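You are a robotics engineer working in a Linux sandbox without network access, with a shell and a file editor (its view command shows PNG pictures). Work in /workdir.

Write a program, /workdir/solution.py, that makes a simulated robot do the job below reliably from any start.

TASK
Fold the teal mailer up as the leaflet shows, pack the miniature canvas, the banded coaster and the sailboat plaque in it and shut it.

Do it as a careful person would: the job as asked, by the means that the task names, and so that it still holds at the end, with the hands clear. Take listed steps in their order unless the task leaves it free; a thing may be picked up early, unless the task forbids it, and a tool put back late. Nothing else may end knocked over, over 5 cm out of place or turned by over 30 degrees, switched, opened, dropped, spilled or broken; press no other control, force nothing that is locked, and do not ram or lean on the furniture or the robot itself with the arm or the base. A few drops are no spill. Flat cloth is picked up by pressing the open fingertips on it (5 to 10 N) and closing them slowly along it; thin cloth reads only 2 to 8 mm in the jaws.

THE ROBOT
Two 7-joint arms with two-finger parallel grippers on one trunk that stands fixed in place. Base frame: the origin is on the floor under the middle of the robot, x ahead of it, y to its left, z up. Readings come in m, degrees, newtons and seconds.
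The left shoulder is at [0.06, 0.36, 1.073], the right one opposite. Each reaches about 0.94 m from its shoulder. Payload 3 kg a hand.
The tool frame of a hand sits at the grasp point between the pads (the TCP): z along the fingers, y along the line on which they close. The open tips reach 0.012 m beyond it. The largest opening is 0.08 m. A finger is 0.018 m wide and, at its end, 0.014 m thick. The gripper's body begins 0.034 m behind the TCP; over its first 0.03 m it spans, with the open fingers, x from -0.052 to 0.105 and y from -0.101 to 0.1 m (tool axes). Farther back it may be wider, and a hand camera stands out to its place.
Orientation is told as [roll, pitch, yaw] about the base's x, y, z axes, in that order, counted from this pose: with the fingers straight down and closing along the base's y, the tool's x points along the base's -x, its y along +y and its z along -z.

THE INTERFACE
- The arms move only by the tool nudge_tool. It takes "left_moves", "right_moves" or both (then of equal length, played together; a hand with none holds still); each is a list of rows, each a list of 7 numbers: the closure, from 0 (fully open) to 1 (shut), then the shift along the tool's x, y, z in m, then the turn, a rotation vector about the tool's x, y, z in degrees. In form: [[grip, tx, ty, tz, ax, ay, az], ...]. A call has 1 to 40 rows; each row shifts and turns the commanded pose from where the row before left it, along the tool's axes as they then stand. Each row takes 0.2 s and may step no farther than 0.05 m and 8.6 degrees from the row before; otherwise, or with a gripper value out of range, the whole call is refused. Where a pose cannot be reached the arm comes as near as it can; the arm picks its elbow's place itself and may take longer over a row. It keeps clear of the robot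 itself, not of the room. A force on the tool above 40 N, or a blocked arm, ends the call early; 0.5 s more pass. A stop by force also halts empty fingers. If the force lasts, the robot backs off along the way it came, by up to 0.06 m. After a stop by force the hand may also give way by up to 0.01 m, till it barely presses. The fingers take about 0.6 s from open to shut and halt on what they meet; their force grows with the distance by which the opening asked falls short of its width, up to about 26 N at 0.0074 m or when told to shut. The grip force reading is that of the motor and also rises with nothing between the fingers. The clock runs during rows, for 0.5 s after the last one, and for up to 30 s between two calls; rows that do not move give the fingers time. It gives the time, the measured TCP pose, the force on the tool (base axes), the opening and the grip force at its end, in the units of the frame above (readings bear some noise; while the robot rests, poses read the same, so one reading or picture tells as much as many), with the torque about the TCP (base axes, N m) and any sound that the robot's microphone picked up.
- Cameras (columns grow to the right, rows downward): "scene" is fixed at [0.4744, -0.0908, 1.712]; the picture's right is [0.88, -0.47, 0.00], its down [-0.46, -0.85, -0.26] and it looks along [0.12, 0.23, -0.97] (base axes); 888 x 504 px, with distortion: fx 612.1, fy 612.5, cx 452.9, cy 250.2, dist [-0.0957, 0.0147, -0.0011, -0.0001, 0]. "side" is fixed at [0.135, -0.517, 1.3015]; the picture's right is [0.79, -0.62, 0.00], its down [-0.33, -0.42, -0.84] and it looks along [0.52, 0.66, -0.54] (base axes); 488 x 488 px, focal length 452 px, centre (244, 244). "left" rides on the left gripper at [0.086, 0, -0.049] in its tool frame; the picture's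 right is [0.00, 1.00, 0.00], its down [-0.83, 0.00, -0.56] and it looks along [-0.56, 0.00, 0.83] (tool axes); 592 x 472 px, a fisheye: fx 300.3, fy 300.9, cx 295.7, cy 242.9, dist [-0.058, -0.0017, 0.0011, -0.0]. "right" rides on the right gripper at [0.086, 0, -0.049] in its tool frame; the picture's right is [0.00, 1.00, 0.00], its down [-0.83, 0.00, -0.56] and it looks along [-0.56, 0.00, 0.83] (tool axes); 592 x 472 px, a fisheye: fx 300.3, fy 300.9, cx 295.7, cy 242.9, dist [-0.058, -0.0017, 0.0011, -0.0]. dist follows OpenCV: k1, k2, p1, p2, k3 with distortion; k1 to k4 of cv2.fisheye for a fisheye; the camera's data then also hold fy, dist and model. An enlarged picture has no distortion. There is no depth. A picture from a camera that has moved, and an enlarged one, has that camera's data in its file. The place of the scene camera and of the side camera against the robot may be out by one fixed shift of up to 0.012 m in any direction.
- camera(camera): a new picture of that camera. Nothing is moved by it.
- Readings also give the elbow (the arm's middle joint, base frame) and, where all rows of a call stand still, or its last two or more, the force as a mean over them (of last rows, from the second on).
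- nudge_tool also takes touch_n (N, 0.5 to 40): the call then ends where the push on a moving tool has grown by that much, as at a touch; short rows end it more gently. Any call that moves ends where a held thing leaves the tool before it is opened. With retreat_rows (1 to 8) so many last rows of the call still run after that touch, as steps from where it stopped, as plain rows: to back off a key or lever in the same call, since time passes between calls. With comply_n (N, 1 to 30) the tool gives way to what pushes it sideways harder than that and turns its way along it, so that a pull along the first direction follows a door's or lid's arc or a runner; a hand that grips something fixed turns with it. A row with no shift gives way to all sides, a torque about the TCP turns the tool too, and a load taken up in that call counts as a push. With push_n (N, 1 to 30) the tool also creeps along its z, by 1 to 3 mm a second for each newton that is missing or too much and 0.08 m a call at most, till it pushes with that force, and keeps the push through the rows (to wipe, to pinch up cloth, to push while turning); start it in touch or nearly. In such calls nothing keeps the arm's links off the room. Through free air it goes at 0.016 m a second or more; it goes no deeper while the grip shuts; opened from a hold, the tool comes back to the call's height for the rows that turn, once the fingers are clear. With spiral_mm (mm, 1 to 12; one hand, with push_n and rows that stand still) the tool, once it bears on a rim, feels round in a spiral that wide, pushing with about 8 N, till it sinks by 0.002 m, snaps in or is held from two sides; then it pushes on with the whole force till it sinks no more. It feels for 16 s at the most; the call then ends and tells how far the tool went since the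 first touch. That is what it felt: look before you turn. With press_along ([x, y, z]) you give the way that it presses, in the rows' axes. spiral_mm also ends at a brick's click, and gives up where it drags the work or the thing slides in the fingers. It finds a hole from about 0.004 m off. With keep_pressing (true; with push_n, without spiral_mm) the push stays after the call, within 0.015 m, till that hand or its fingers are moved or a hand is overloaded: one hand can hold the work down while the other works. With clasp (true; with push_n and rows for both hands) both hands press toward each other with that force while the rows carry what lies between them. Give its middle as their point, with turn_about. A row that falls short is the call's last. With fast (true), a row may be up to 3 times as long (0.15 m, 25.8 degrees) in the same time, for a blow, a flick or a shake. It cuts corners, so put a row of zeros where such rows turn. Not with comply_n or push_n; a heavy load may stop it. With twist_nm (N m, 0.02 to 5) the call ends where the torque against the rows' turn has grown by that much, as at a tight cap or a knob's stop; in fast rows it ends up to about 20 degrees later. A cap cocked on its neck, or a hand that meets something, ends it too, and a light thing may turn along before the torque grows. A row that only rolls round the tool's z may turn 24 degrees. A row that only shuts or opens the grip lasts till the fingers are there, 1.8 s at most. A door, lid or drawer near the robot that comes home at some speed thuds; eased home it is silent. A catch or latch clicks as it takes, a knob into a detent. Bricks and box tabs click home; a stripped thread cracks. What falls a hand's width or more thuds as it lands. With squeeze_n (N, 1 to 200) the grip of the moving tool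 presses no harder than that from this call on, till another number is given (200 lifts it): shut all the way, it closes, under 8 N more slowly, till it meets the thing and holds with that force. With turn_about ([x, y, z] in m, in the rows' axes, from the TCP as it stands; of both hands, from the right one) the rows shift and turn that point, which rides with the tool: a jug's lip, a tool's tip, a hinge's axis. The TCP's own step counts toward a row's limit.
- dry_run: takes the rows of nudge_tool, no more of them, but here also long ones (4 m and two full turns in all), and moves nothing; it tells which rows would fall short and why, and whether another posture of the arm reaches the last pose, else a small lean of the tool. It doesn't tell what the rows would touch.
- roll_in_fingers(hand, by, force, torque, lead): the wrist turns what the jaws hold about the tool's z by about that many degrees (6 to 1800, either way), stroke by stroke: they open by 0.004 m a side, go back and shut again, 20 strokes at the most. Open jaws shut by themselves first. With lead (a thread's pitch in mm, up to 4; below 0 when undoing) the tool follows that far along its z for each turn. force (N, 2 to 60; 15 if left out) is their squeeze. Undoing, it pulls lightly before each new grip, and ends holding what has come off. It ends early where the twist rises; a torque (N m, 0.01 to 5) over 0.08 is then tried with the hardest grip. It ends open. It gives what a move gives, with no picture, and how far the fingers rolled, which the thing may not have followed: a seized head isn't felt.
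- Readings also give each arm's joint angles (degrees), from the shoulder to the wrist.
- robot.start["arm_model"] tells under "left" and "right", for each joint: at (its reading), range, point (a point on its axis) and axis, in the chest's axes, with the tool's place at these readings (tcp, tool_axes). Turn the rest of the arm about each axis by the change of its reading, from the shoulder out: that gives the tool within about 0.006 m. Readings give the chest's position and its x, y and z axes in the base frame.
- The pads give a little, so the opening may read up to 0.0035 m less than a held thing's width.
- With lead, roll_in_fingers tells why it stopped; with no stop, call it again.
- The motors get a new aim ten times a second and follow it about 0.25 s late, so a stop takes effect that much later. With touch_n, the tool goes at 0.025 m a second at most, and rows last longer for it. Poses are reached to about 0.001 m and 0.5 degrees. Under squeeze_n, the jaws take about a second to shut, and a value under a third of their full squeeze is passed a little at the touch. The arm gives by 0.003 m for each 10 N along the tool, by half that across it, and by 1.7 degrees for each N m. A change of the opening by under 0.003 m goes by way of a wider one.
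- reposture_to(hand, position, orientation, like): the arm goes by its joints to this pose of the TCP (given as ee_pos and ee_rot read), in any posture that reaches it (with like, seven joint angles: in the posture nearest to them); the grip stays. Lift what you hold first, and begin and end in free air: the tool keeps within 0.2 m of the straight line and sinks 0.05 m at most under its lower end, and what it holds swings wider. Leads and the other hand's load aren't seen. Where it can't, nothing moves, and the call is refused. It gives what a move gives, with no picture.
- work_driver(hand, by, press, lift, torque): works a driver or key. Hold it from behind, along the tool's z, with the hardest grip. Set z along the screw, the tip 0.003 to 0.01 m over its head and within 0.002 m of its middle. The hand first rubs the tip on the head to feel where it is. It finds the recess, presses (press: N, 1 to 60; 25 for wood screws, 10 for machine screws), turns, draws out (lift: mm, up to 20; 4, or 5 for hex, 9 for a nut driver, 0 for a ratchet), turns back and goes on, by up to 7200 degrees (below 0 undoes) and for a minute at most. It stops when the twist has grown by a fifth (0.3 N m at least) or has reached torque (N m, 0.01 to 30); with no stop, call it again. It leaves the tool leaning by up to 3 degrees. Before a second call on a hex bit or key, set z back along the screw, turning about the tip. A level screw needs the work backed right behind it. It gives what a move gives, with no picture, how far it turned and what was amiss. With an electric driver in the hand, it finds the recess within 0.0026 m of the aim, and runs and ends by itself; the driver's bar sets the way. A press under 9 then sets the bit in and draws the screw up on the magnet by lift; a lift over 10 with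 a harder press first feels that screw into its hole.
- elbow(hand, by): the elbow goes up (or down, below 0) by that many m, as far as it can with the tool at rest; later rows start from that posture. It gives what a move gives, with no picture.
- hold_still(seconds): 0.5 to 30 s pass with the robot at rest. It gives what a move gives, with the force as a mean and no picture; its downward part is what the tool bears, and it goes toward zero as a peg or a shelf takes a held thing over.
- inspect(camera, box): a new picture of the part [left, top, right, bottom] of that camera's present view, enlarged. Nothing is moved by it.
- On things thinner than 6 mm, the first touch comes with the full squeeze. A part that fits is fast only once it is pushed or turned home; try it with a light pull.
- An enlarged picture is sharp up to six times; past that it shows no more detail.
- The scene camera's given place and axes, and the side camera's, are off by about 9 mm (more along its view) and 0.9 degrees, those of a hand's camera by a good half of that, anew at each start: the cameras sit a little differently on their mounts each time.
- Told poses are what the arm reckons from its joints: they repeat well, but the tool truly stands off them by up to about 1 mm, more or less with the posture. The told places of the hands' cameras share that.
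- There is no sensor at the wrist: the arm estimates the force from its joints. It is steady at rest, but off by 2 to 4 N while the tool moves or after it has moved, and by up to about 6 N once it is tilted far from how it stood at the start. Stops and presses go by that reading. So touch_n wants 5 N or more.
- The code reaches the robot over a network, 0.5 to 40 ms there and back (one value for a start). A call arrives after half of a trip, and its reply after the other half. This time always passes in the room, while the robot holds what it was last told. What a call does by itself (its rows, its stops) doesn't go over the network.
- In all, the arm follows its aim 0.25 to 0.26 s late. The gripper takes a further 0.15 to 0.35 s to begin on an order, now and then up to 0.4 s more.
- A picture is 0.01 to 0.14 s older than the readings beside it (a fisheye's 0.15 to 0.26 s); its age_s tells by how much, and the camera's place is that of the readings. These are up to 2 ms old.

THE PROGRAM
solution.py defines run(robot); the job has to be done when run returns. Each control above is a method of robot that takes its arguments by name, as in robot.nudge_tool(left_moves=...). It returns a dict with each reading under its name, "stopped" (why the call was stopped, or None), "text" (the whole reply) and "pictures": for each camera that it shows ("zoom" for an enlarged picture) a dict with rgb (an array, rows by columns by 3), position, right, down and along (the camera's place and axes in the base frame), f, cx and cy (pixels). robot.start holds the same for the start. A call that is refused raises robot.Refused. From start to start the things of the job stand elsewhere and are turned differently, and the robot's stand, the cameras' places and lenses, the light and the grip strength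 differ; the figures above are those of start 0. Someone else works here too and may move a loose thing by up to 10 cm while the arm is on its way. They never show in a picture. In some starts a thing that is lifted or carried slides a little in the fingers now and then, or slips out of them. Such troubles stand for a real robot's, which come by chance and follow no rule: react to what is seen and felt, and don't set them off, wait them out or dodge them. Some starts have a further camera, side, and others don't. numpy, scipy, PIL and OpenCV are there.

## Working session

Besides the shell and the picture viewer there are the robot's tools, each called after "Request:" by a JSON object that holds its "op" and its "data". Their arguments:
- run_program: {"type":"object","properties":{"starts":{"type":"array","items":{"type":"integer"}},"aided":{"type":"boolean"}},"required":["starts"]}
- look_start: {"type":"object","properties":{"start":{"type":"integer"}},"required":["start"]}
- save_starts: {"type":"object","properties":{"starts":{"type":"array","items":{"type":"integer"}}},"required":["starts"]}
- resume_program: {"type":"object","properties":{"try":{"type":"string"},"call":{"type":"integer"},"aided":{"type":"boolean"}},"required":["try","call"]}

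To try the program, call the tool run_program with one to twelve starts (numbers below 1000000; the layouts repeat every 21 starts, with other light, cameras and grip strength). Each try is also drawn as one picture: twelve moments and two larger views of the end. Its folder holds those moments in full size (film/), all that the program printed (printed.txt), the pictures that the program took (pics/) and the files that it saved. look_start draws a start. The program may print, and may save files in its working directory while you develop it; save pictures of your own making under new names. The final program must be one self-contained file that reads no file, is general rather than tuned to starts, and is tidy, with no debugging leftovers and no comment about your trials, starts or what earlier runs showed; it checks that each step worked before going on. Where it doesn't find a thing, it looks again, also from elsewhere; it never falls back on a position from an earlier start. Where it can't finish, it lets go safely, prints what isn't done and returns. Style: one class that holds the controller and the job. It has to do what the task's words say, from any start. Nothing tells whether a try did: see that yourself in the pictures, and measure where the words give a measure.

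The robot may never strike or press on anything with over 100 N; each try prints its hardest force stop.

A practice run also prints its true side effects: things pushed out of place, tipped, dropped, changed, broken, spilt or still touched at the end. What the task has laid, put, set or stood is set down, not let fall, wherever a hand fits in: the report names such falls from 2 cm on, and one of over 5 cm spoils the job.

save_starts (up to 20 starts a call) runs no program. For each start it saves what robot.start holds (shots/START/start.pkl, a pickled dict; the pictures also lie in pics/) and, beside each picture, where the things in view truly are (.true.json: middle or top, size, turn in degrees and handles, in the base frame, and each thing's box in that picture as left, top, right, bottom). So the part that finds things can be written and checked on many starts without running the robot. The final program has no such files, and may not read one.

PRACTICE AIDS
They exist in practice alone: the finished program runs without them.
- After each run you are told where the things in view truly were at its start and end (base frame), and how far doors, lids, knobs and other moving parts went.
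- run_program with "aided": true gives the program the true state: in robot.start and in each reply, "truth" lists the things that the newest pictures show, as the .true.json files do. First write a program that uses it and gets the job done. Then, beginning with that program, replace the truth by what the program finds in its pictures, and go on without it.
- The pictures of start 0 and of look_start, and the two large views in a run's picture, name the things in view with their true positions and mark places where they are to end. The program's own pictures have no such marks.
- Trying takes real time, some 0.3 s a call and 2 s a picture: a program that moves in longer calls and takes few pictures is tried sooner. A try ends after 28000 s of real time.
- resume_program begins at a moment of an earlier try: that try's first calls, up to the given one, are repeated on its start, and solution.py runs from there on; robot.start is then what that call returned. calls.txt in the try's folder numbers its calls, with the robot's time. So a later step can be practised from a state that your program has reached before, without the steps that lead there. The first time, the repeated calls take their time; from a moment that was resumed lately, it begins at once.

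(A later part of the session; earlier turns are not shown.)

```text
truly, at the start (base frame, m): teal mailer middle [0.602, 0.091, 0.741], turned -128.0 degrees; miniature canvas middle [0.639, -0.168, 0.748], turned -139.0 degrees; teal mailer inside top [0.605, 0.088, 0.743], turned -128.0 degrees; banded coaster middle [0.552, -0.208, 0.748], turned -58.0 degrees; sailboat plaque middle [0.426, 0.029, 0.749], turned -66.0 degrees; teal mailer left front ear middle [0.607, 0.233, 0.741], turned to -0.0 degrees (shut 90.0, open 0.0); teal mailer left outer wall middle [0.678, 0.187, 0.741], turned to -0.0 degrees (shut 90.0, open 0.0); teal mailer left wall top middle [0.698, 0.212, 0.741], turned to 0.0 degrees (shut 90.0, open 0.0); teal mailer front wall middle [0.535, 0.143, 0.741], turned to 0.0 degrees (shut 90.0, open 0.0); teal mailer left inner wall middle [0.718, 0.237, 0.741], turned to 0.0 degrees (shut 90.0, open 0.0); teal mailer left back ear middle [0.739, 0.129, 0.741], turned to 0.0 degrees (shut 90.0, open 0.0); teal mailer right lid wing middle [0.672, -0.096, 0.741], turned to 0.0 degrees (shut 90.0, open 0.0); teal mailer back wall middle [0.67, 0.038, 0.741], turned to -0.0 degrees (shut 90.0, open 0.0); teal mailer right front ear middle [0.465, 0.052, 0.741], turned to -0.0 degrees (shut 90.0, open 0.0); teal mailer right back ear middle [0.598, -0.052, 0.741], turned to 0.0 degrees (shut 90.0, open 0.0); teal mailer right inner wall middle [0.487, -0.056, 0.741], turned to 0.0 degrees (shut 90.0, open 0.0)
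truly, at the end (base frame, m): teal mailer middle [0.536, 0.038, 0.741], turned -93.0 degrees; miniature canvas middle [0.537, 0.074, 0.751], turned 179.0 degrees; teal mailer inside top [0.54, 0.038, 0.743], turned -93.0 degrees; banded coaster middle [0.554, -0.004, 0.751], turned -67.0 degrees; top knob middle [0.837, 0.384, 0.76], turned -135.0 degrees; spacer tube middle [0.89, 0.437, 0.787], turned -135.0 degrees; teal mailer left wall top middle [0.541, 0.128, 0.8], turned to 87.4 degrees (shut 90.0, open 0.0); teal mailer left outer wall middle [0.541, 0.131, 0.771], turned to 89.5 degrees (shut 90.0, open 0.0); teal mailer left back ear middle [0.573, 0.126, 0.77], turned to 89.5 degrees (shut 90.0, open 0.0); ball ring middle [0.942, 0.489, 0.76], turned -135.0 degrees; teal mailer left inner wall middle [0.541, 0.124, 0.771], turned to 91.9 degrees (shut 90.0, open 0.0); teal mailer left lid wing middle [0.543, 0.119, 0.776], turned to 91.4 degrees (shut 90.0, open 0.0); teal mailer left front ear middle [0.509, 0.13, 0.77], turned to 89.5 degrees (shut 90.0, open 0.0); peg board middle [0.942, 0.489, 0.753], turned -135.0 degrees; mailer leaflet middle [0.906, -0.198, 0.873], turned -135.0 degrees
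truly, parts that move: teal mailer left front ear turns from 90 (shut) to 0 (open) degrees: -0 at the start, -15.9 to 133.9 on the way, 89.5 at the end; teal mailer left outer wall turns from 90 (shut) to 0 (open) degrees: -0 at the start, -2 to 90.4 on the way, 89.5 at the end; teal mailer left wall top turns from 90 (shut) to 0 (open) degrees: 0 at the start, -0.6 to 92.1 on the way, 87.4 at the end; teal mailer front wall turns from 90 (shut) to 0 (open) degrees: 0 at the start, -36.8 to 143.9 on the way, 88.6 at the end; teal mailer left inner wall turns from 90 (shut) to 0 (open) degrees: 0 at the start, -1.1 to 110.1 on the way, 91.9 at the end; teal mailer left back ear turns from 90 (shut) to 0 (open) degrees: 0 at the start, 0 to 130.8 on the way, 89.5 at the end; teal mailer right lid wing turns from 90 (shut) to 0 (open) degrees: 0 at the start, -7 to 172 on the way, 103.2 at the end; teal mailer back wall turns from 90 (shut) to 0 (open) degrees: -0 at the start, -0 to 91.4 on the way, 88.7 at the end
The mailer is folded, packed and shut.

start 166: the program ran to its end; ended at 620 s after 416 calls; force stops 0; side effects: none; picture: runs/140_start166/film.png
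truly, at the start (base frame, m): teal mailer middle [0.595, 0.129, 0.741], turned -115.0 degrees; miniature canvas middle [0.733, -0.147, 0.748], turned -53.0 degrees; teal mailer inside top [0.599, 0.127, 0.743], turned -115.0 degrees; banded coaster middle [0.636, -0.167, 0.748], turned -79.0 degrees; sailboat plaque middle [0.547, -0.138, 0.749], turned 7.0 degrees; teal mailer right inner wall middle [0.517, -0.041, 0.741], turned to 0.0 degrees (shut 90.0, open 0.0); teal mailer right wall top middle [0.53, -0.012, 0.741], turned to 0.0 degrees (shut 90.0, open 0.0); teal mailer front wall middle [0.518, 0.165, 0.741], turned to 0.0 degrees (shut 90.0, open 0.0); teal mailer right back ear middle [0.623, -0.011, 0.741], turned to 0.0 degrees (shut 90.0, open 0.0); teal mailer left front ear middle [0.567, 0.268, 0.741], turned to -0.0 degrees (shut 90.0, open 0.0); teal mailer right outer wall middle [0.544, 0.018, 0.741], turned to -0.0 degrees (shut 90.0, open 0.0); teal mailer left outer wall middle [0.647, 0.24, 0.741], turned to -0.0 degrees (shut 90.0, open 0.0); teal mailer right lid wing middle [0.706, -0.037, 0.741], turned to 0.0 degrees (shut 90.0, open 0.0); teal mailer left wall top middle [0.661, 0.269, 0.741], turned to 0.0 degrees (shut 90.0, open 0.0); teal mailer right front ear middle [0.471, 0.06, 0.741], turned to -0.0 degrees (shut 90.0, open 0.0); teal mailer left inner wall middle [0.674, 0.298, 0.741], turned to 0.0 degrees (shut 90.0, open 0.0)
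truly, at the end (base frame, m): teal mailer middle [0.574, 0.127, 0.741], turned -94.0 degrees; miniature canvas middle [0.576, 0.164, 0.751], turned -1.0 degrees; teal mailer inside top [0.578, 0.127, 0.743], turned -94.0 degrees; banded coaster middle [0.592, 0.082, 0.751], turned -86.0 degrees; sailboat plaque middle [0.547, 0.092, 0.752], turned -92.0 degrees; spacer tube middle [0.57, 0.538, 0.787], turned -90.0 degrees; top knob middle [0.57, 0.464, 0.76], turned -90.0 degrees; ball ring middle [0.57, 0.612, 0.76], turned -90.0 degrees; holed disc middle [0.735, 0.459, 0.75], turned -90.0 degrees; peg board middle [0.57, 0.612, 0.753], turned -90.0 degrees; cast iron foot middle [0.715, 0.612, 0.819], turned -90.0 degrees; teal mailer left wall top middle [0.58, 0.217, 0.8], turned to 88.1 degrees (shut 90.0, open 0.0); teal mailer left outer wall middle [0.581, 0.221, 0.771], turned to 89.5 degrees (shut 90.0, open 0.0); teal mailer left back ear middle [0.611, 0.215, 0.769], turned to 89.5 degrees (shut 90.0, open 0.0); teal mailer left inner wall middle [0.58, 0.214, 0.771], turned to 91.2 degrees (shut 90.0, open 0.0); teal mailer left lid wing middle [0.58, 0.208, 0.776], turned to 92.5 degrees (shut 90.0, open 0.0)
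truly, parts that move: teal mailer right inner wall turns from 90 (shut) to 0 (open) degrees: 0 at the start, 0 to 123.9 on the way, 95.1 at the end; teal mailer right wall top turns from 90 (shut) to 0 (open) degrees: 0 at the start, -0.5 to 86.3 on the way, 84.1 at the end; teal mailer front wall turns from 90 (shut) to 0 (open) degrees: 0 at the start, -36.1 to 143.2 on the way, 89.1 at the end; teal mailer right back ear turns from 90 (shut) to 0 (open) degrees: 0 at the start, 0 to 130.8 on the way, 89.5 at the end; teal mailer left front ear turns from 90 (shut) to 0 (open) degrees: -0 at the start, -14.1 to 134.7 on the way, 89.5 at the end; teal mailer right outer wall turns from 90 (shut) to 0 (open) degrees: -0 at the start, -2 to 90.5 on the way, 89.5 at the end; teal mailer left outer wall turns from 90 (shut) to 0 (open) degrees: -0 at the start, -0.9 to 90.4 on the way, 89.5 at the end; teal mailer right lid wing turns from 90 (shut) to 0 (open) degrees: 0 at the start, -5.7 to 172 on the way, 102.8 at the end
The mailer is folded, packed and shut.

start 167: the program ran to its end; ended at 614 s after 424 calls; force stops 1, the hardest at 40 N; side effects: none; picture: runs/140_start167/film.png
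truly, at the start (base frame, m): teal mailer middle [0.386, 0.165, 0.741], turned -75.0 degrees; miniature canvas middle [0.47, -0.143, 0.748], turned -87.0 degrees; teal mailer inside top [0.39, 0.166, 0.743], turned -75.0 degrees; banded coaster middle [0.597, -0.092, 0.748], turned 160.0 degrees; sailboat plaque middle [0.362, -0.129, 0.749], turned -160.0 degrees; teal mailer lid middle [0.55, 0.208, 0.741], turned to -0.0 degrees (shut 90.0, open 0.0); teal mailer back wall middle [0.469, 0.187, 0.741], turned to -0.0 degrees (shut 90.0, open 0.0); teal mailer left lid wing middle [0.525, 0.308, 0.741], turned to 0.0 degrees (shut 90.0, open 0.0); teal mailer left back ear middle [0.438, 0.298, 0.741], turned to 0.0 degrees (shut 90.0, open 0.0); teal mailer tuck flap middle [0.628, 0.229, 0.741], turned to -0.0 degrees (shut 90.0, open 0.0); teal mailer right lid wing middle [0.578, 0.109, 0.741], turned to 0.0 degrees (shut 90.0, open 0.0); teal mailer right back ear middle [0.497, 0.076, 0.741], turned to 0.0 degrees (shut 90.0, open 0.0); teal mailer left outer wall middle [0.355, 0.283, 0.741], turned to -0.0 degrees (shut 90.0, open 0.0); teal mailer right inner wall middle [0.434, -0.015, 0.741], turned to 0.0 degrees (shut 90.0, open 0.0); teal mailer left wall top middle [0.347, 0.315, 0.741], turned to 0.0 degrees (shut 90.0, open 0.0); teal mailer right outer wall middle [0.418, 0.047, 0.741], turned to -0.0 degrees (shut 90.0, open 0.0)
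truly, at the end (base frame, m): teal mailer middle [0.495, 0.128, 0.741], turned -92.0 degrees; miniature canvas middle [0.495, 0.166, 0.751], turned -179.0 degrees; teal mailer inside top [0.499, 0.128, 0.743], turned -92.0 degrees; banded coaster middle [0.515, 0.086, 0.751], turned 152.0 degrees; sailboat plaque middle [0.466, 0.094, 0.752], turned -93.0 degrees; holed disc middle [0.535, 0.459, 0.75], turned -90.0 degrees; brush carousel leaflet middle [0.799, 0.612, 0.873], turned -90.0 degrees; cast iron foot middle [0.515, 0.612, 0.819], turned -90.0 degrees; spacer tube middle [0.37, 0.538, 0.787], turned -90.0 degrees; teal mailer left wall top middle [0.498, 0.219, 0.8], turned to 85.7 degrees (shut 90.0, open 0.0); top knob middle [0.37, 0.464, 0.76], turned -90.0 degrees; teal mailer left back ear middle [0.53, 0.218, 0.769], turned to 89.5 degrees (shut 90.0, open 0.0); teal mailer left outer wall middle [0.499, 0.222, 0.771], turned to 89.5 degrees (shut 90.0, open 0.0); teal mailer left inner wall middle [0.498, 0.215, 0.772], turned to 93.5 degrees (shut 90.0, open 0.0); teal mailer left lid wing middle [0.499, 0.209, 0.776], turned to 95.0 degrees (shut 90.0, open 0.0); teal mailer left front ear middle [0.466, 0.22, 0.77], turned to 89.5 degrees (shut 90.0, open 0.0)
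truly, parts that move: teal mailer lid turns from 90 (shut) to 0 (open) degrees: -0 at the start, -2.2 to 91.3 on the way, 91.3 at the end; teal mailer back wall turns from 90 (shut) to 0 (open) degrees: -0 at the start, -0 to 91.4 on the way, 91.1 at the end; teal mailer left lid wing turns from 90 (shut) to 0 (open) degrees: 0 at the start, -0.1 to 172 on the way, 95 at the end; teal mailer left back ear turns from 90 (shut) to 0 (open) degrees: 0 at the start, -0.2 to 133.2 on the way, 89.5 at the end; teal mailer tuck flap turns from 90 (shut) to 0 (open) degrees: -0 at the start, -0 to 115.8 on the way, 88.2 at the end; teal mailer right lid wing turns from 90 (shut) to 0 (open) degrees: 0 at the start, -4.4 to 172 on the way, 103.2 at the end; teal mailer right back ear turns from 90 (shut) to 0 (open) degrees: 0 at the start, 0 to 131.6 on the way, 89.5 at the end; teal mailer left outer wall turns from 90 (shut) to 0 (open) degrees: -0 at the start, -1.2 to 90.4 on the way, 89.5 at the end
The mailer is folded, packed and shut.

start 168: the program ran to its end; ended at 664 s after 448 calls; force stops 1, the hardest at 40 N; side effects: none; picture: runs/140_start168/film.png
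truly, at the start (base frame, m): teal mailer middle [0.53, 0.16, 0.741], turned -85.0 degrees; miniature canvas middle [0.781, -0.11, 0.748], turned -43.0 degrees; teal mailer inside top [0.534, 0.16, 0.743], turned -85.0 degrees; banded coaster middle [0.53, -0.142, 0.748], turned 116.0 degrees; sailboat plaque middle [0.678, -0.086, 0.749], turned -98.0 degrees; teal mailer left wall top middle [0.517, 0.314, 0.741], turned to 0.0 degrees (shut 90.0, open 0.0); teal mailer left back ear middle [0.604, 0.282, 0.741], turned to 0.0 degrees (shut 90.0, open 0.0); teal mailer left outer wall middle [0.52, 0.282, 0.741], turned to -0.0 degrees (shut 90.0, open 0.0); teal mailer left inner wall middle [0.515, 0.346, 0.741], turned to 0.0 degrees (shut 90.0, open 0.0); teal mailer right inner wall middle [0.546, -0.026, 0.741], turned to 0.0 degrees (shut 90.0, open 0.0); teal mailer left lid wing middle [0.691, 0.277, 0.741], turned to 0.0 degrees (shut 90.0, open 0.0); teal mailer right wall top middle [0.543, 0.006, 0.741], turned to 0.0 degrees (shut 90.0, open 0.0); teal mailer left front ear middle [0.437, 0.267, 0.741], turned to -0.0 degrees (shut 90.0, open 0.0); top knob middle [0.47, 0.464, 0.76], turned -90.0 degrees; teal mailer back wall middle [0.616, 0.167, 0.741], turned to -0.0 degrees (shut 90.0, open 0.0); holed disc middle [0.635, 0.459, 0.75], turned -90.0 degrees
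truly, at the end (base frame, m): teal mailer middle [0.49, 0.078, 0.741], turned -92.0 degrees; miniature canvas middle [0.494, 0.116, 0.751], turned 0.0 degrees; teal mailer inside top [0.494, 0.077, 0.743], turned -92.0 degrees; banded coaster middle [0.513, 0.039, 0.751], turned 112.0 degrees; sailboat plaque middle [0.461, 0.048, 0.752], turned -93.0 degrees; holed disc middle [0.635, 0.459, 0.75], turned -90.0 degrees; spacer tube middle [0.47, 0.538, 0.787], turned -90.0 degrees; top knob middle [0.47, 0.464, 0.76], turned -90.0 degrees; cast iron foot middle [0.615, 0.612, 0.819], turned -90.0 degrees; ball ring middle [0.47, 0.612, 0.76], turned -90.0 degrees; peg board middle [0.47, 0.612, 0.753], turned -90.0 degrees; bearing washer middle [0.47, 0.686, 0.759], turned -90.0 degrees; brush carousel leaflet middle [0.899, 0.612, 0.873], turned -90.0 degrees; teal mailer left wall top middle [0.494, 0.168, 0.8], turned to 86.1 degrees (shut 90.0, open 0.0); teal mailer left back ear middle [0.525, 0.166, 0.769], turned to 89.5 degrees (shut 90.0, open 0.0); teal mailer left outer wall middle [0.494, 0.171, 0.771], turned to 89.5 degrees (shut 90.0, open 0.0)
truly, parts that move: teal mailer left wall top turns from 90 (shut) to 0 (open) degrees: 0 at the start, -1.4 to 98.8 on the way, 86.1 at the end; teal mailer left back ear turns from 90 (shut) to 0 (open) degrees: 0 at the start, -0.1 to 134.3 on the way, 89.5 at the end; teal mailer left outer wall turns from 90 (shut) to 0 (open) degrees: -0 at the start, -1.1 to 90.4 on the way, 89.5 at the end; teal mailer left inner wall turns from 90 (shut) to 0 (open) degrees: 0 at the start, -1.6 to 110.4 on the way, 93.1 at the end; teal mailer right inner wall turns from 90 (shut) to 0 (open) degrees: 0 at the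 start, 0 to 123.5 on the way, 98.6 at the end; teal mailer left lid wing turns from 90 (shut) to 0 (open) degrees: 0 at the start, -0.1 to 172 on the way, 92.3 at the end; teal mailer right wall top turns from 90 (shut) to 0 (open) degrees: 0 at the start, -0.5 to 82.4 on the way, 80.6 at the end; teal mailer left front ear turns from 90 (shut) to 0 (open) degrees: -0 at the start, -13.3 to 133.5 on the way, 89.5 at the end
The mailer is folded, packed and shut.

start 178: the program ran to its end; ended at 764 s after 522 calls; force stops 1, the hardest at 42 N; side effects: none; picture: runs/140_start178/film.png
truly, at the start (base frame, m): teal mailer middle [0.48, 0.098, 0.741], turned -39.0 degrees; miniature canvas middle [0.532, -0.133, 0.748], turned -103.0 degrees; teal mailer inside top [0.483, 0.101, 0.743], turned -39.0 degrees; banded coaster middle [0.314, 0.001, 0.748], turned -166.0 degrees; sailboat plaque middle [0.402, -0.101, 0.749], turned -28.0 degrees; teal mailer lid middle [0.588, 0.229, 0.741], turned to -0.0 degrees (shut 90.0, open 0.0); teal mailer left lid wing middle [0.508, 0.295, 0.741], turned to 0.0 degrees (shut 90.0, open 0.0); teal mailer tuck flap middle [0.638, 0.291, 0.741], turned to -0.0 degrees (shut 90.0, open 0.0); teal mailer back wall middle [0.534, 0.164, 0.741], turned to -0.0 degrees (shut 90.0, open 0.0); teal mailer left back ear middle [0.445, 0.236, 0.741], turned to 0.0 degrees (shut 90.0, open 0.0); teal mailer right lid wing middle [0.668, 0.164, 0.741], turned to 0.0 degrees (shut 90.0, open 0.0); teal mailer right back ear middle [0.622, 0.09, 0.741], turned to 0.0 degrees (shut 90.0, open 0.0); teal mailer right front ear middle [0.515, -0.04, 0.741], turned to -0.0 degrees (shut 90.0, open 0.0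); teal mailer left outer wall middle [0.385, 0.176, 0.741], turned to -0.0 degrees (shut 90.0, open 0.0); teal mailer left wall top middle [0.36, 0.197, 0.741], turned to 0.0 degrees (shut 90.0, open 0.0); holed disc middle [0.535, 0.459, 0.75], turned -90.0 degrees
truly, at the end (base frame, m): teal mailer middle [0.483, -0.047, 0.741], turned -75.0 degrees; miniature canvas middle [0.466, 0.009, 0.751], turned -165.0 degrees; teal mailer inside top [0.487, -0.046, 0.743], turned -75.0 degrees; banded coaster middle [0.507, -0.035, 0.751], turned -162.0 degrees; sailboat plaque middle [0.457, -0.053, 0.752], turned -75.0 degrees; holed disc middle [0.535, 0.459, 0.75], turned -90.0 degrees; brush carousel leaflet middle [0.798, 0.612, 0.873], turned -90.0 degrees; cast iron foot middle [0.515, 0.612, 0.819], turned -90.0 degrees; spacer tube middle [0.37, 0.538, 0.787], turned -90.0 degrees; top knob middle [0.37, 0.464, 0.76], turned -90.0 degrees; ball ring middle [0.37, 0.612, 0.76], turned -90.0 degrees; peg board middle [0.37, 0.612, 0.753], turned -90.0 degrees; teal mailer right lid wing middle [0.505, -0.121, 0.827], turned to 102.8 degrees (shut 90.0, open 0.0); teal mailer right wall top middle [0.506, -0.134, 0.8], turned to 81.2 degrees (shut 90.0, open 0.0); drip pan middle [0.535, 0.765, 0.752], turned -90.0 degrees; bearing washer middle [0.37, 0.686, 0.759], turned -90.0 degrees
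truly, parts that move: teal mailer lid turns from 90 (shut) to 0 (open) degrees: -0 at the start, -0 to 85.1 on the way, 41.4 at the end; teal mailer left lid wing turns from 90 (shut) to 0 (open) degrees: 0 at the start, -0.1 to 172 on the way, 93.2 at the end; teal mailer tuck flap turns from 90 (shut) to 0 (open) degrees: -0 at the start, -0 to 115.9 on the way, 53.1 at the end; teal mailer back wall turns from 90 (shut) to 0 (open) degrees: -0 at the start, -0 to 91.5 on the way, 91.1 at the end; teal mailer left back ear turns from 90 (shut) to 0 (open) degrees: 0 at the start, -0.2 to 133.2 on the way, 89.5 at the end; teal mailer right lid wing turns from 90 (shut) to 0 (open) degrees: 0 at the start, -6 to 172 on the way, 102.8 at the end; teal mailer right back ear turns from 90 (shut) to 0 (open) degrees: 0 at the start, 0 to 130.9 on the way, 89.5 at the end; teal mailer right front ear turns from 90 (shut) to 0 (open) degrees: -0 at the start, -15.4 to 134.2 on the way, 89.5 at the end
Trying again: the lid did not stay shut.
Trying again: stopped in row 8 (right hand): the force on the tool passed its limit at 42 N (the readings are from after the stop); the commanded pose is now the measured one.
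Stopped: the mailer was lost from sight. Not done: shut the lid, press the lid home.

start 179: the program ran to its end; ended at 680 s after 464 calls; force stops 1, the hardest at 40 N; side effects: none; picture: runs/140_start179/film.png
truly, at the start (base frame, m): teal mailer middle [0.391, 0.138, 0.741], turned -91.0 degrees; miniature canvas middle [0.67, -0.128, 0.748], turned -156.0 degrees; teal mailer inside top [0.395, 0.138, 0.743], turned -91.0 degrees; banded coaster middle [0.64, -0.042, 0.748], turned 84.0 degrees; sailboat plaque middle [0.455, -0.146, 0.749], turned 91.0 degrees; teal mailer left lid wing middle [0.564, 0.238, 0.741], turned to 0.0 degrees (shut 90.0, open 0.0); teal mailer left back ear middle [0.478, 0.251, 0.741], turned to 0.0 degrees (shut 90.0, open 0.0); holed disc middle [0.535, 0.459, 0.75], turned -90.0 degrees; teal mailer left inner wall middle [0.395, 0.325, 0.741], turned to 0.0 degrees (shut 90.0, open 0.0); teal mailer lid middle [0.56, 0.134, 0.741], turned to -0.0 degrees (shut 90.0, open 0.0); teal mailer left wall top middle [0.394, 0.293, 0.741], turned to 0.0 degrees (shut 90.0, open 0.0); teal mailer left outer wall middle [0.394, 0.261, 0.741], turned to -0.0 degrees (shut 90.0, open 0.0); teal mailer tuck flap middle [0.64, 0.132, 0.741], turned to -0.0 degrees (shut 90.0, open 0.0); teal mailer back wall middle [0.476, 0.136, 0.741], turned to -0.0 degrees (shut 90.0, open 0.0); teal mailer right inner wall middle [0.386, -0.048, 0.741], turned to 0.0 degrees (shut 90.0, open 0.0); top knob middle [0.37, 0.464, 0.76], turned -90.0 degrees
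truly, at the end (base frame, m): teal mailer middle [0.496, 0.077, 0.741], turned -93.0 degrees; miniature canvas middle [0.498, 0.115, 0.751], turned 178.0 degrees; teal mailer inside top [0.5, 0.077, 0.743], turned -93.0 degrees; banded coaster middle [0.514, 0.035, 0.751], turned 75.0 degrees; sailboat plaque middle [0.465, 0.045, 0.752], turned 88.0 degrees; holed disc middle [0.535, 0.459, 0.75], turned -90.0 degrees; brush carousel leaflet middle [0.798, 0.612, 0.873], turned -90.0 degrees; cast iron foot middle [0.515, 0.612, 0.819], turned -90.0 degrees; spacer tube middle [0.37, 0.538, 0.787], turned -90.0 degrees; top knob middle [0.37, 0.464, 0.76], turned -90.0 degrees; teal mailer left wall top middle [0.501, 0.167, 0.8], turned to 88.8 degrees (shut 90.0, open 0.0); ball ring middle [0.37, 0.612, 0.76], turned -90.0 degrees; peg board middle [0.37, 0.612, 0.753], turned -90.0 degrees; teal mailer left back ear middle [0.531, 0.165, 0.769], turned to 89.5 degrees (shut 90.0, open 0.0); teal mailer left outer wall middle [0.501, 0.17, 0.771], turned to 89.5 degrees (shut 90.0, open 0.0); teal mailer left inner wall middle [0.5, 0.163, 0.771], turned to 90.5 degrees (shut 90.0, open 0.0)
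truly, parts that move: teal mailer left lid wing turns from 90 (shut) to 0 (open) degrees: 0 at the start, 0 to 172 on the way, 91.4 at the end; teal mailer left back ear turns from 90 (shut) to 0 (open) degrees: 0 at the start, -0.2 to 131.2 on the way, 89.5 at the end; teal mailer left inner wall turns from 90 (shut) to 0 (open) degrees: 0 at the start, -0.4 to 106 on the way, 90.5 at the end; teal mailer lid turns from 90 (shut) to 0 (open) degrees: -0 at the start, -0 to 91.1 on the way, 91.1 at the end; teal mailer left wall top turns from 90 (shut) to 0 (open) degrees: 0 at the start, -0.6 to 96.6 on the way, 88.8 at the end; teal mailer left outer wall turns from 90 (shut) to 0 (open) degrees: -0 at the start, -2 to 90.4 on the way, 89.5 at the end; teal mailer tuck flap turns from 90 (shut) to 0 (open) degrees: -0 at the start, -0 to 114.8 on the way, 88.5 at the end; teal mailer back wall turns from 90 (shut) to 0 (open) degrees: -0 at the start, -0 to 91.5 on the way, 91.3 at the end
The mailer is folded, packed and shut.
```

```bash
cd /workdir; P=runs/140_start178/pics; L=$(ls $P | grep png | tail -42); echo $L; python3 - <<'EOF'
import glob,cv2,numpy as np
fs=sorted(glob.glob('runs/140_start178/pics/*.png'))
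fs=[f for f in fs if 'scene' not in f][-22:-2]
ims=[]
for f in fs:
    i=cv2.resize(cv2.imread(f),(355,283)); cv2.putText(i,f.split('/')[-1],(5,20),0,0.6,(0,0,255),2); ims.append(i)
cv2.imwrite('v/a.png',np.vstack([np.hstack(ims[i:i+5]) for i in range(0,20,5)]))
ims=[]
for s in (159,160,161,162,163,164,165,166,167,168,178,179):
    f=sorted(glob.glob(f'runs/140_start{s}/pics/*right.png'))[-1]
    i=cv2.imread(f)[90:400,130:470]; cv2.putText(i,str(s),(5,20),0,0.7,(0,0,255),2); ims.append(i)
cv2.imwrite('v/b.png',np.vstack([np.hstack(ims[i:i+4]) for i in range(0,12,4)]))
EOF
```

```text
415_right.png 416_scene.png 426_left.png 427_scene.png 430_left.png 431_right.png 432_scene.png 440_left.png 441_right.png 442_scene.png 456_left.png 457_scene.png 465_right.png 466_scene.png 469_right.png 470_scene.png 474_right.png 475_scene.png 485_left.png 486_right.png 487_scene.png 498_left.png 499_right.png 500_scene.png 503_left.png 504_right.png 505_scene.png 524_left.png 525_right.png 526_scene.png 529_left.png 530_right.png 531_scene.png 534_left.png 535_right.png 536_scene.png 539_left.png 540_right.png 541_scene.png 544_left.png 545_right.png 546_scene.png
```

View /workdir/v/a.png

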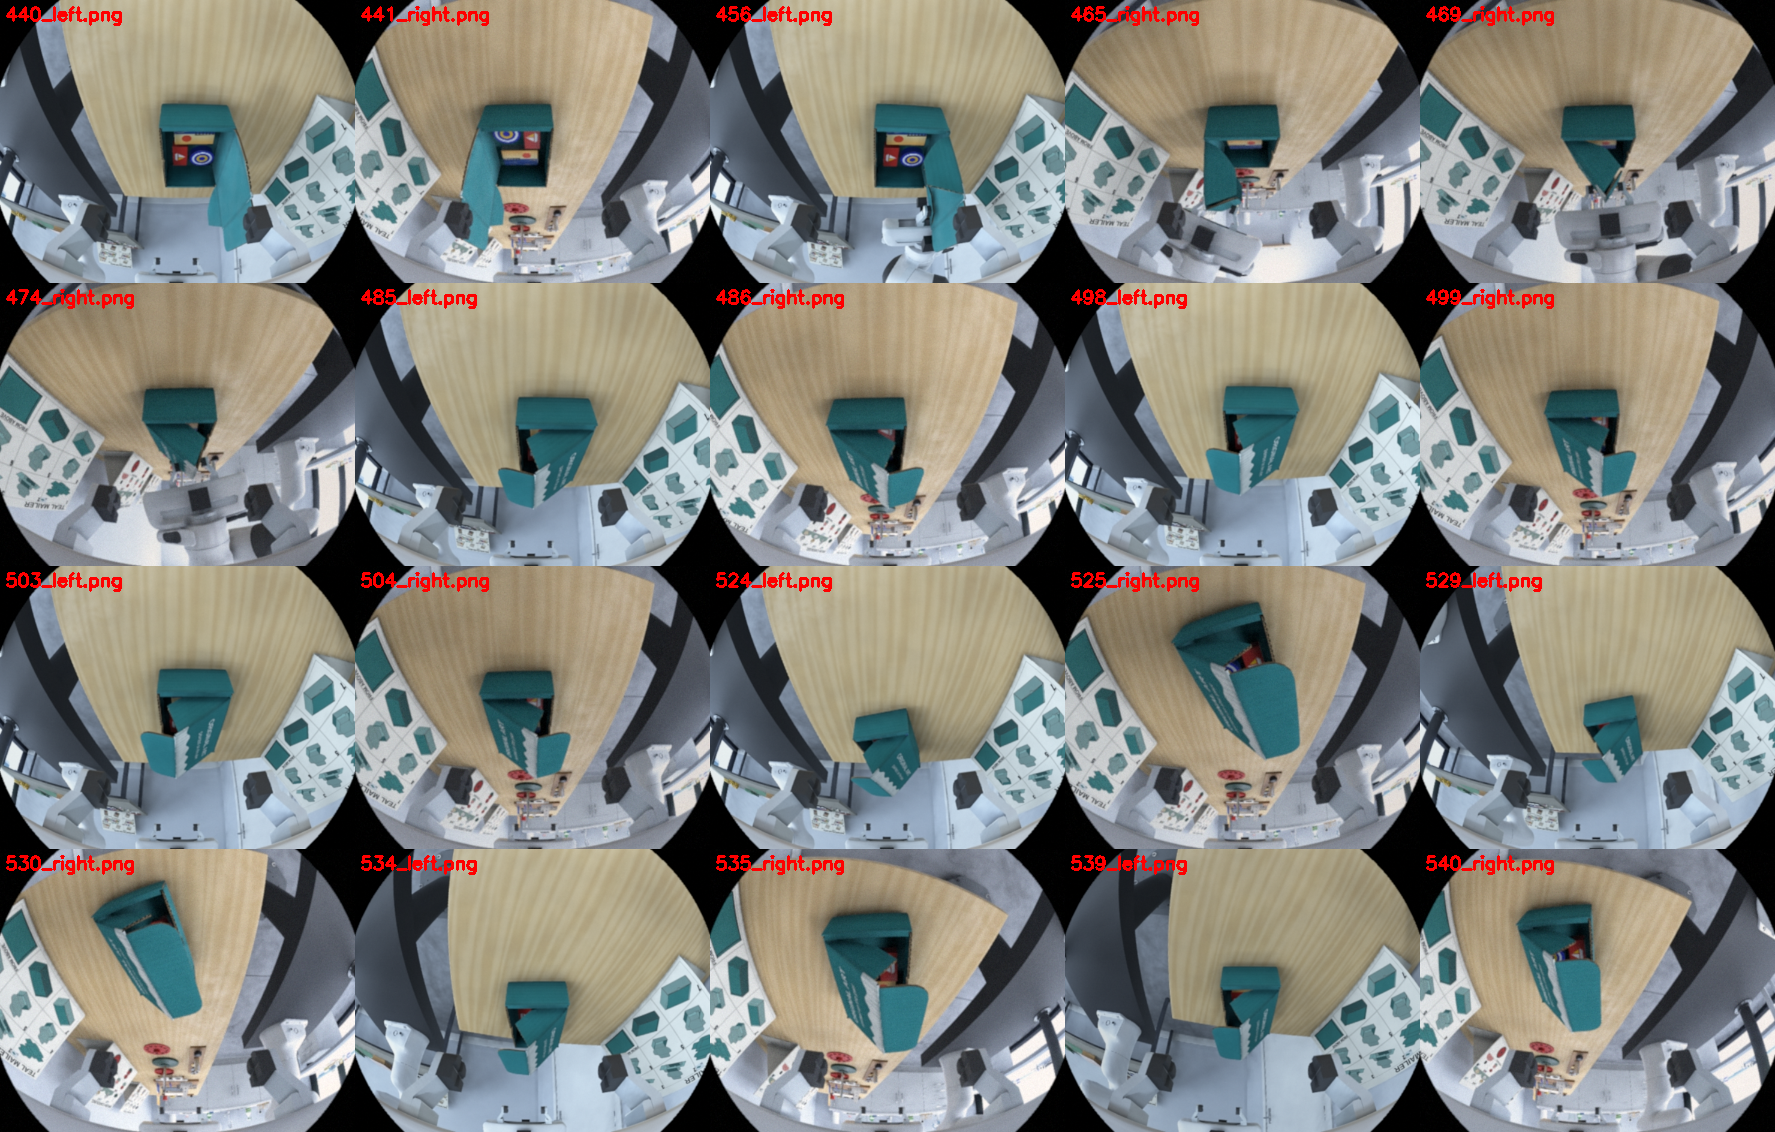

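View /workdir/v/b.png

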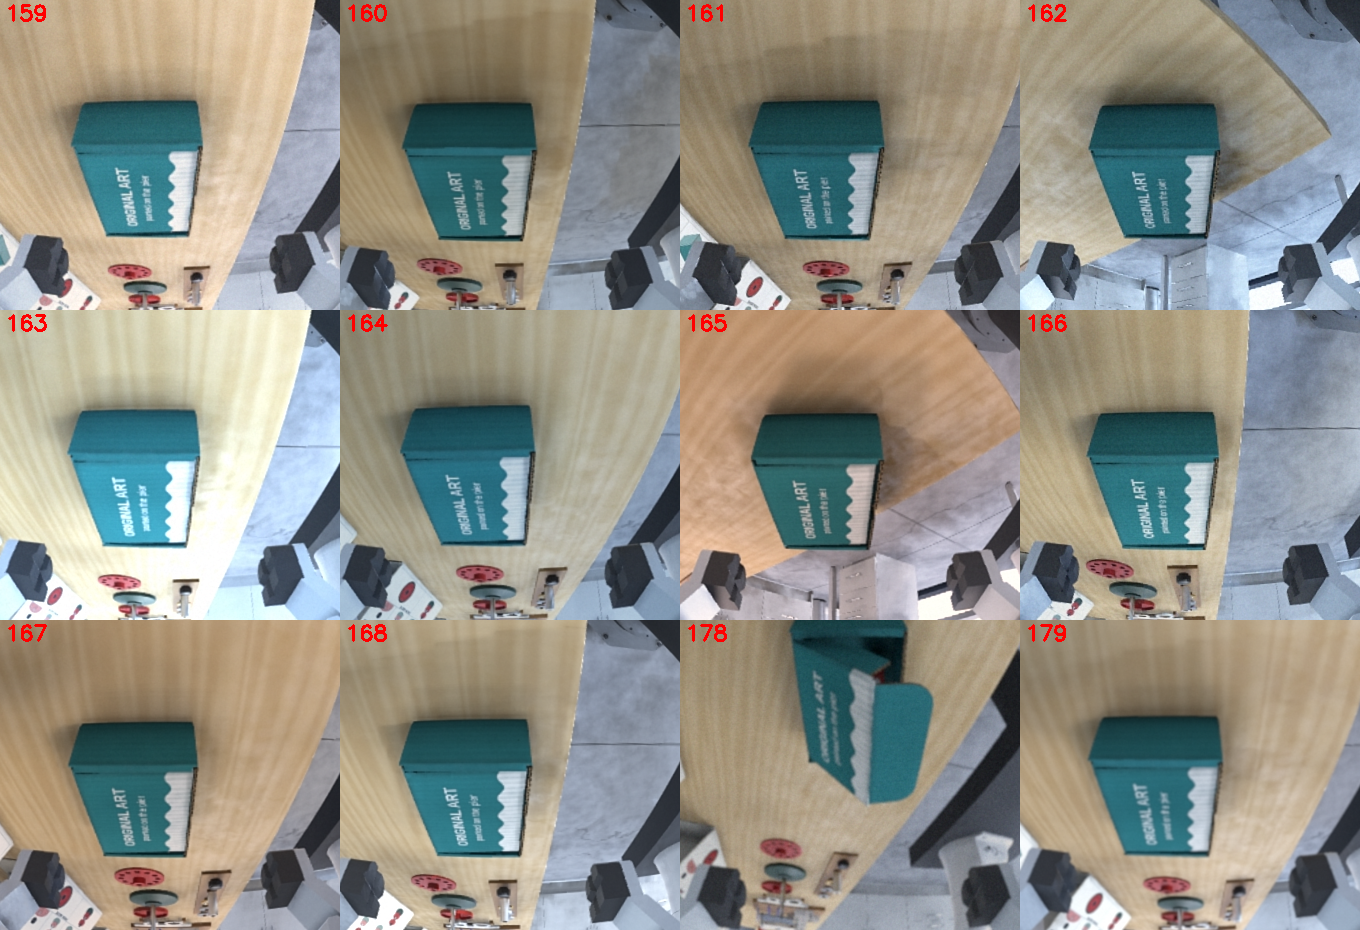

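```bash
cd /workdir && cmp solution.py runs/140_start179/solution.py && echo "same as tested" && python3 -c "import solution" && grep -n -E "open\(|truth|pickle|imwrite|imread" solution.py; grep -c "^class " solution.py
```

```text
same as tested
3
```

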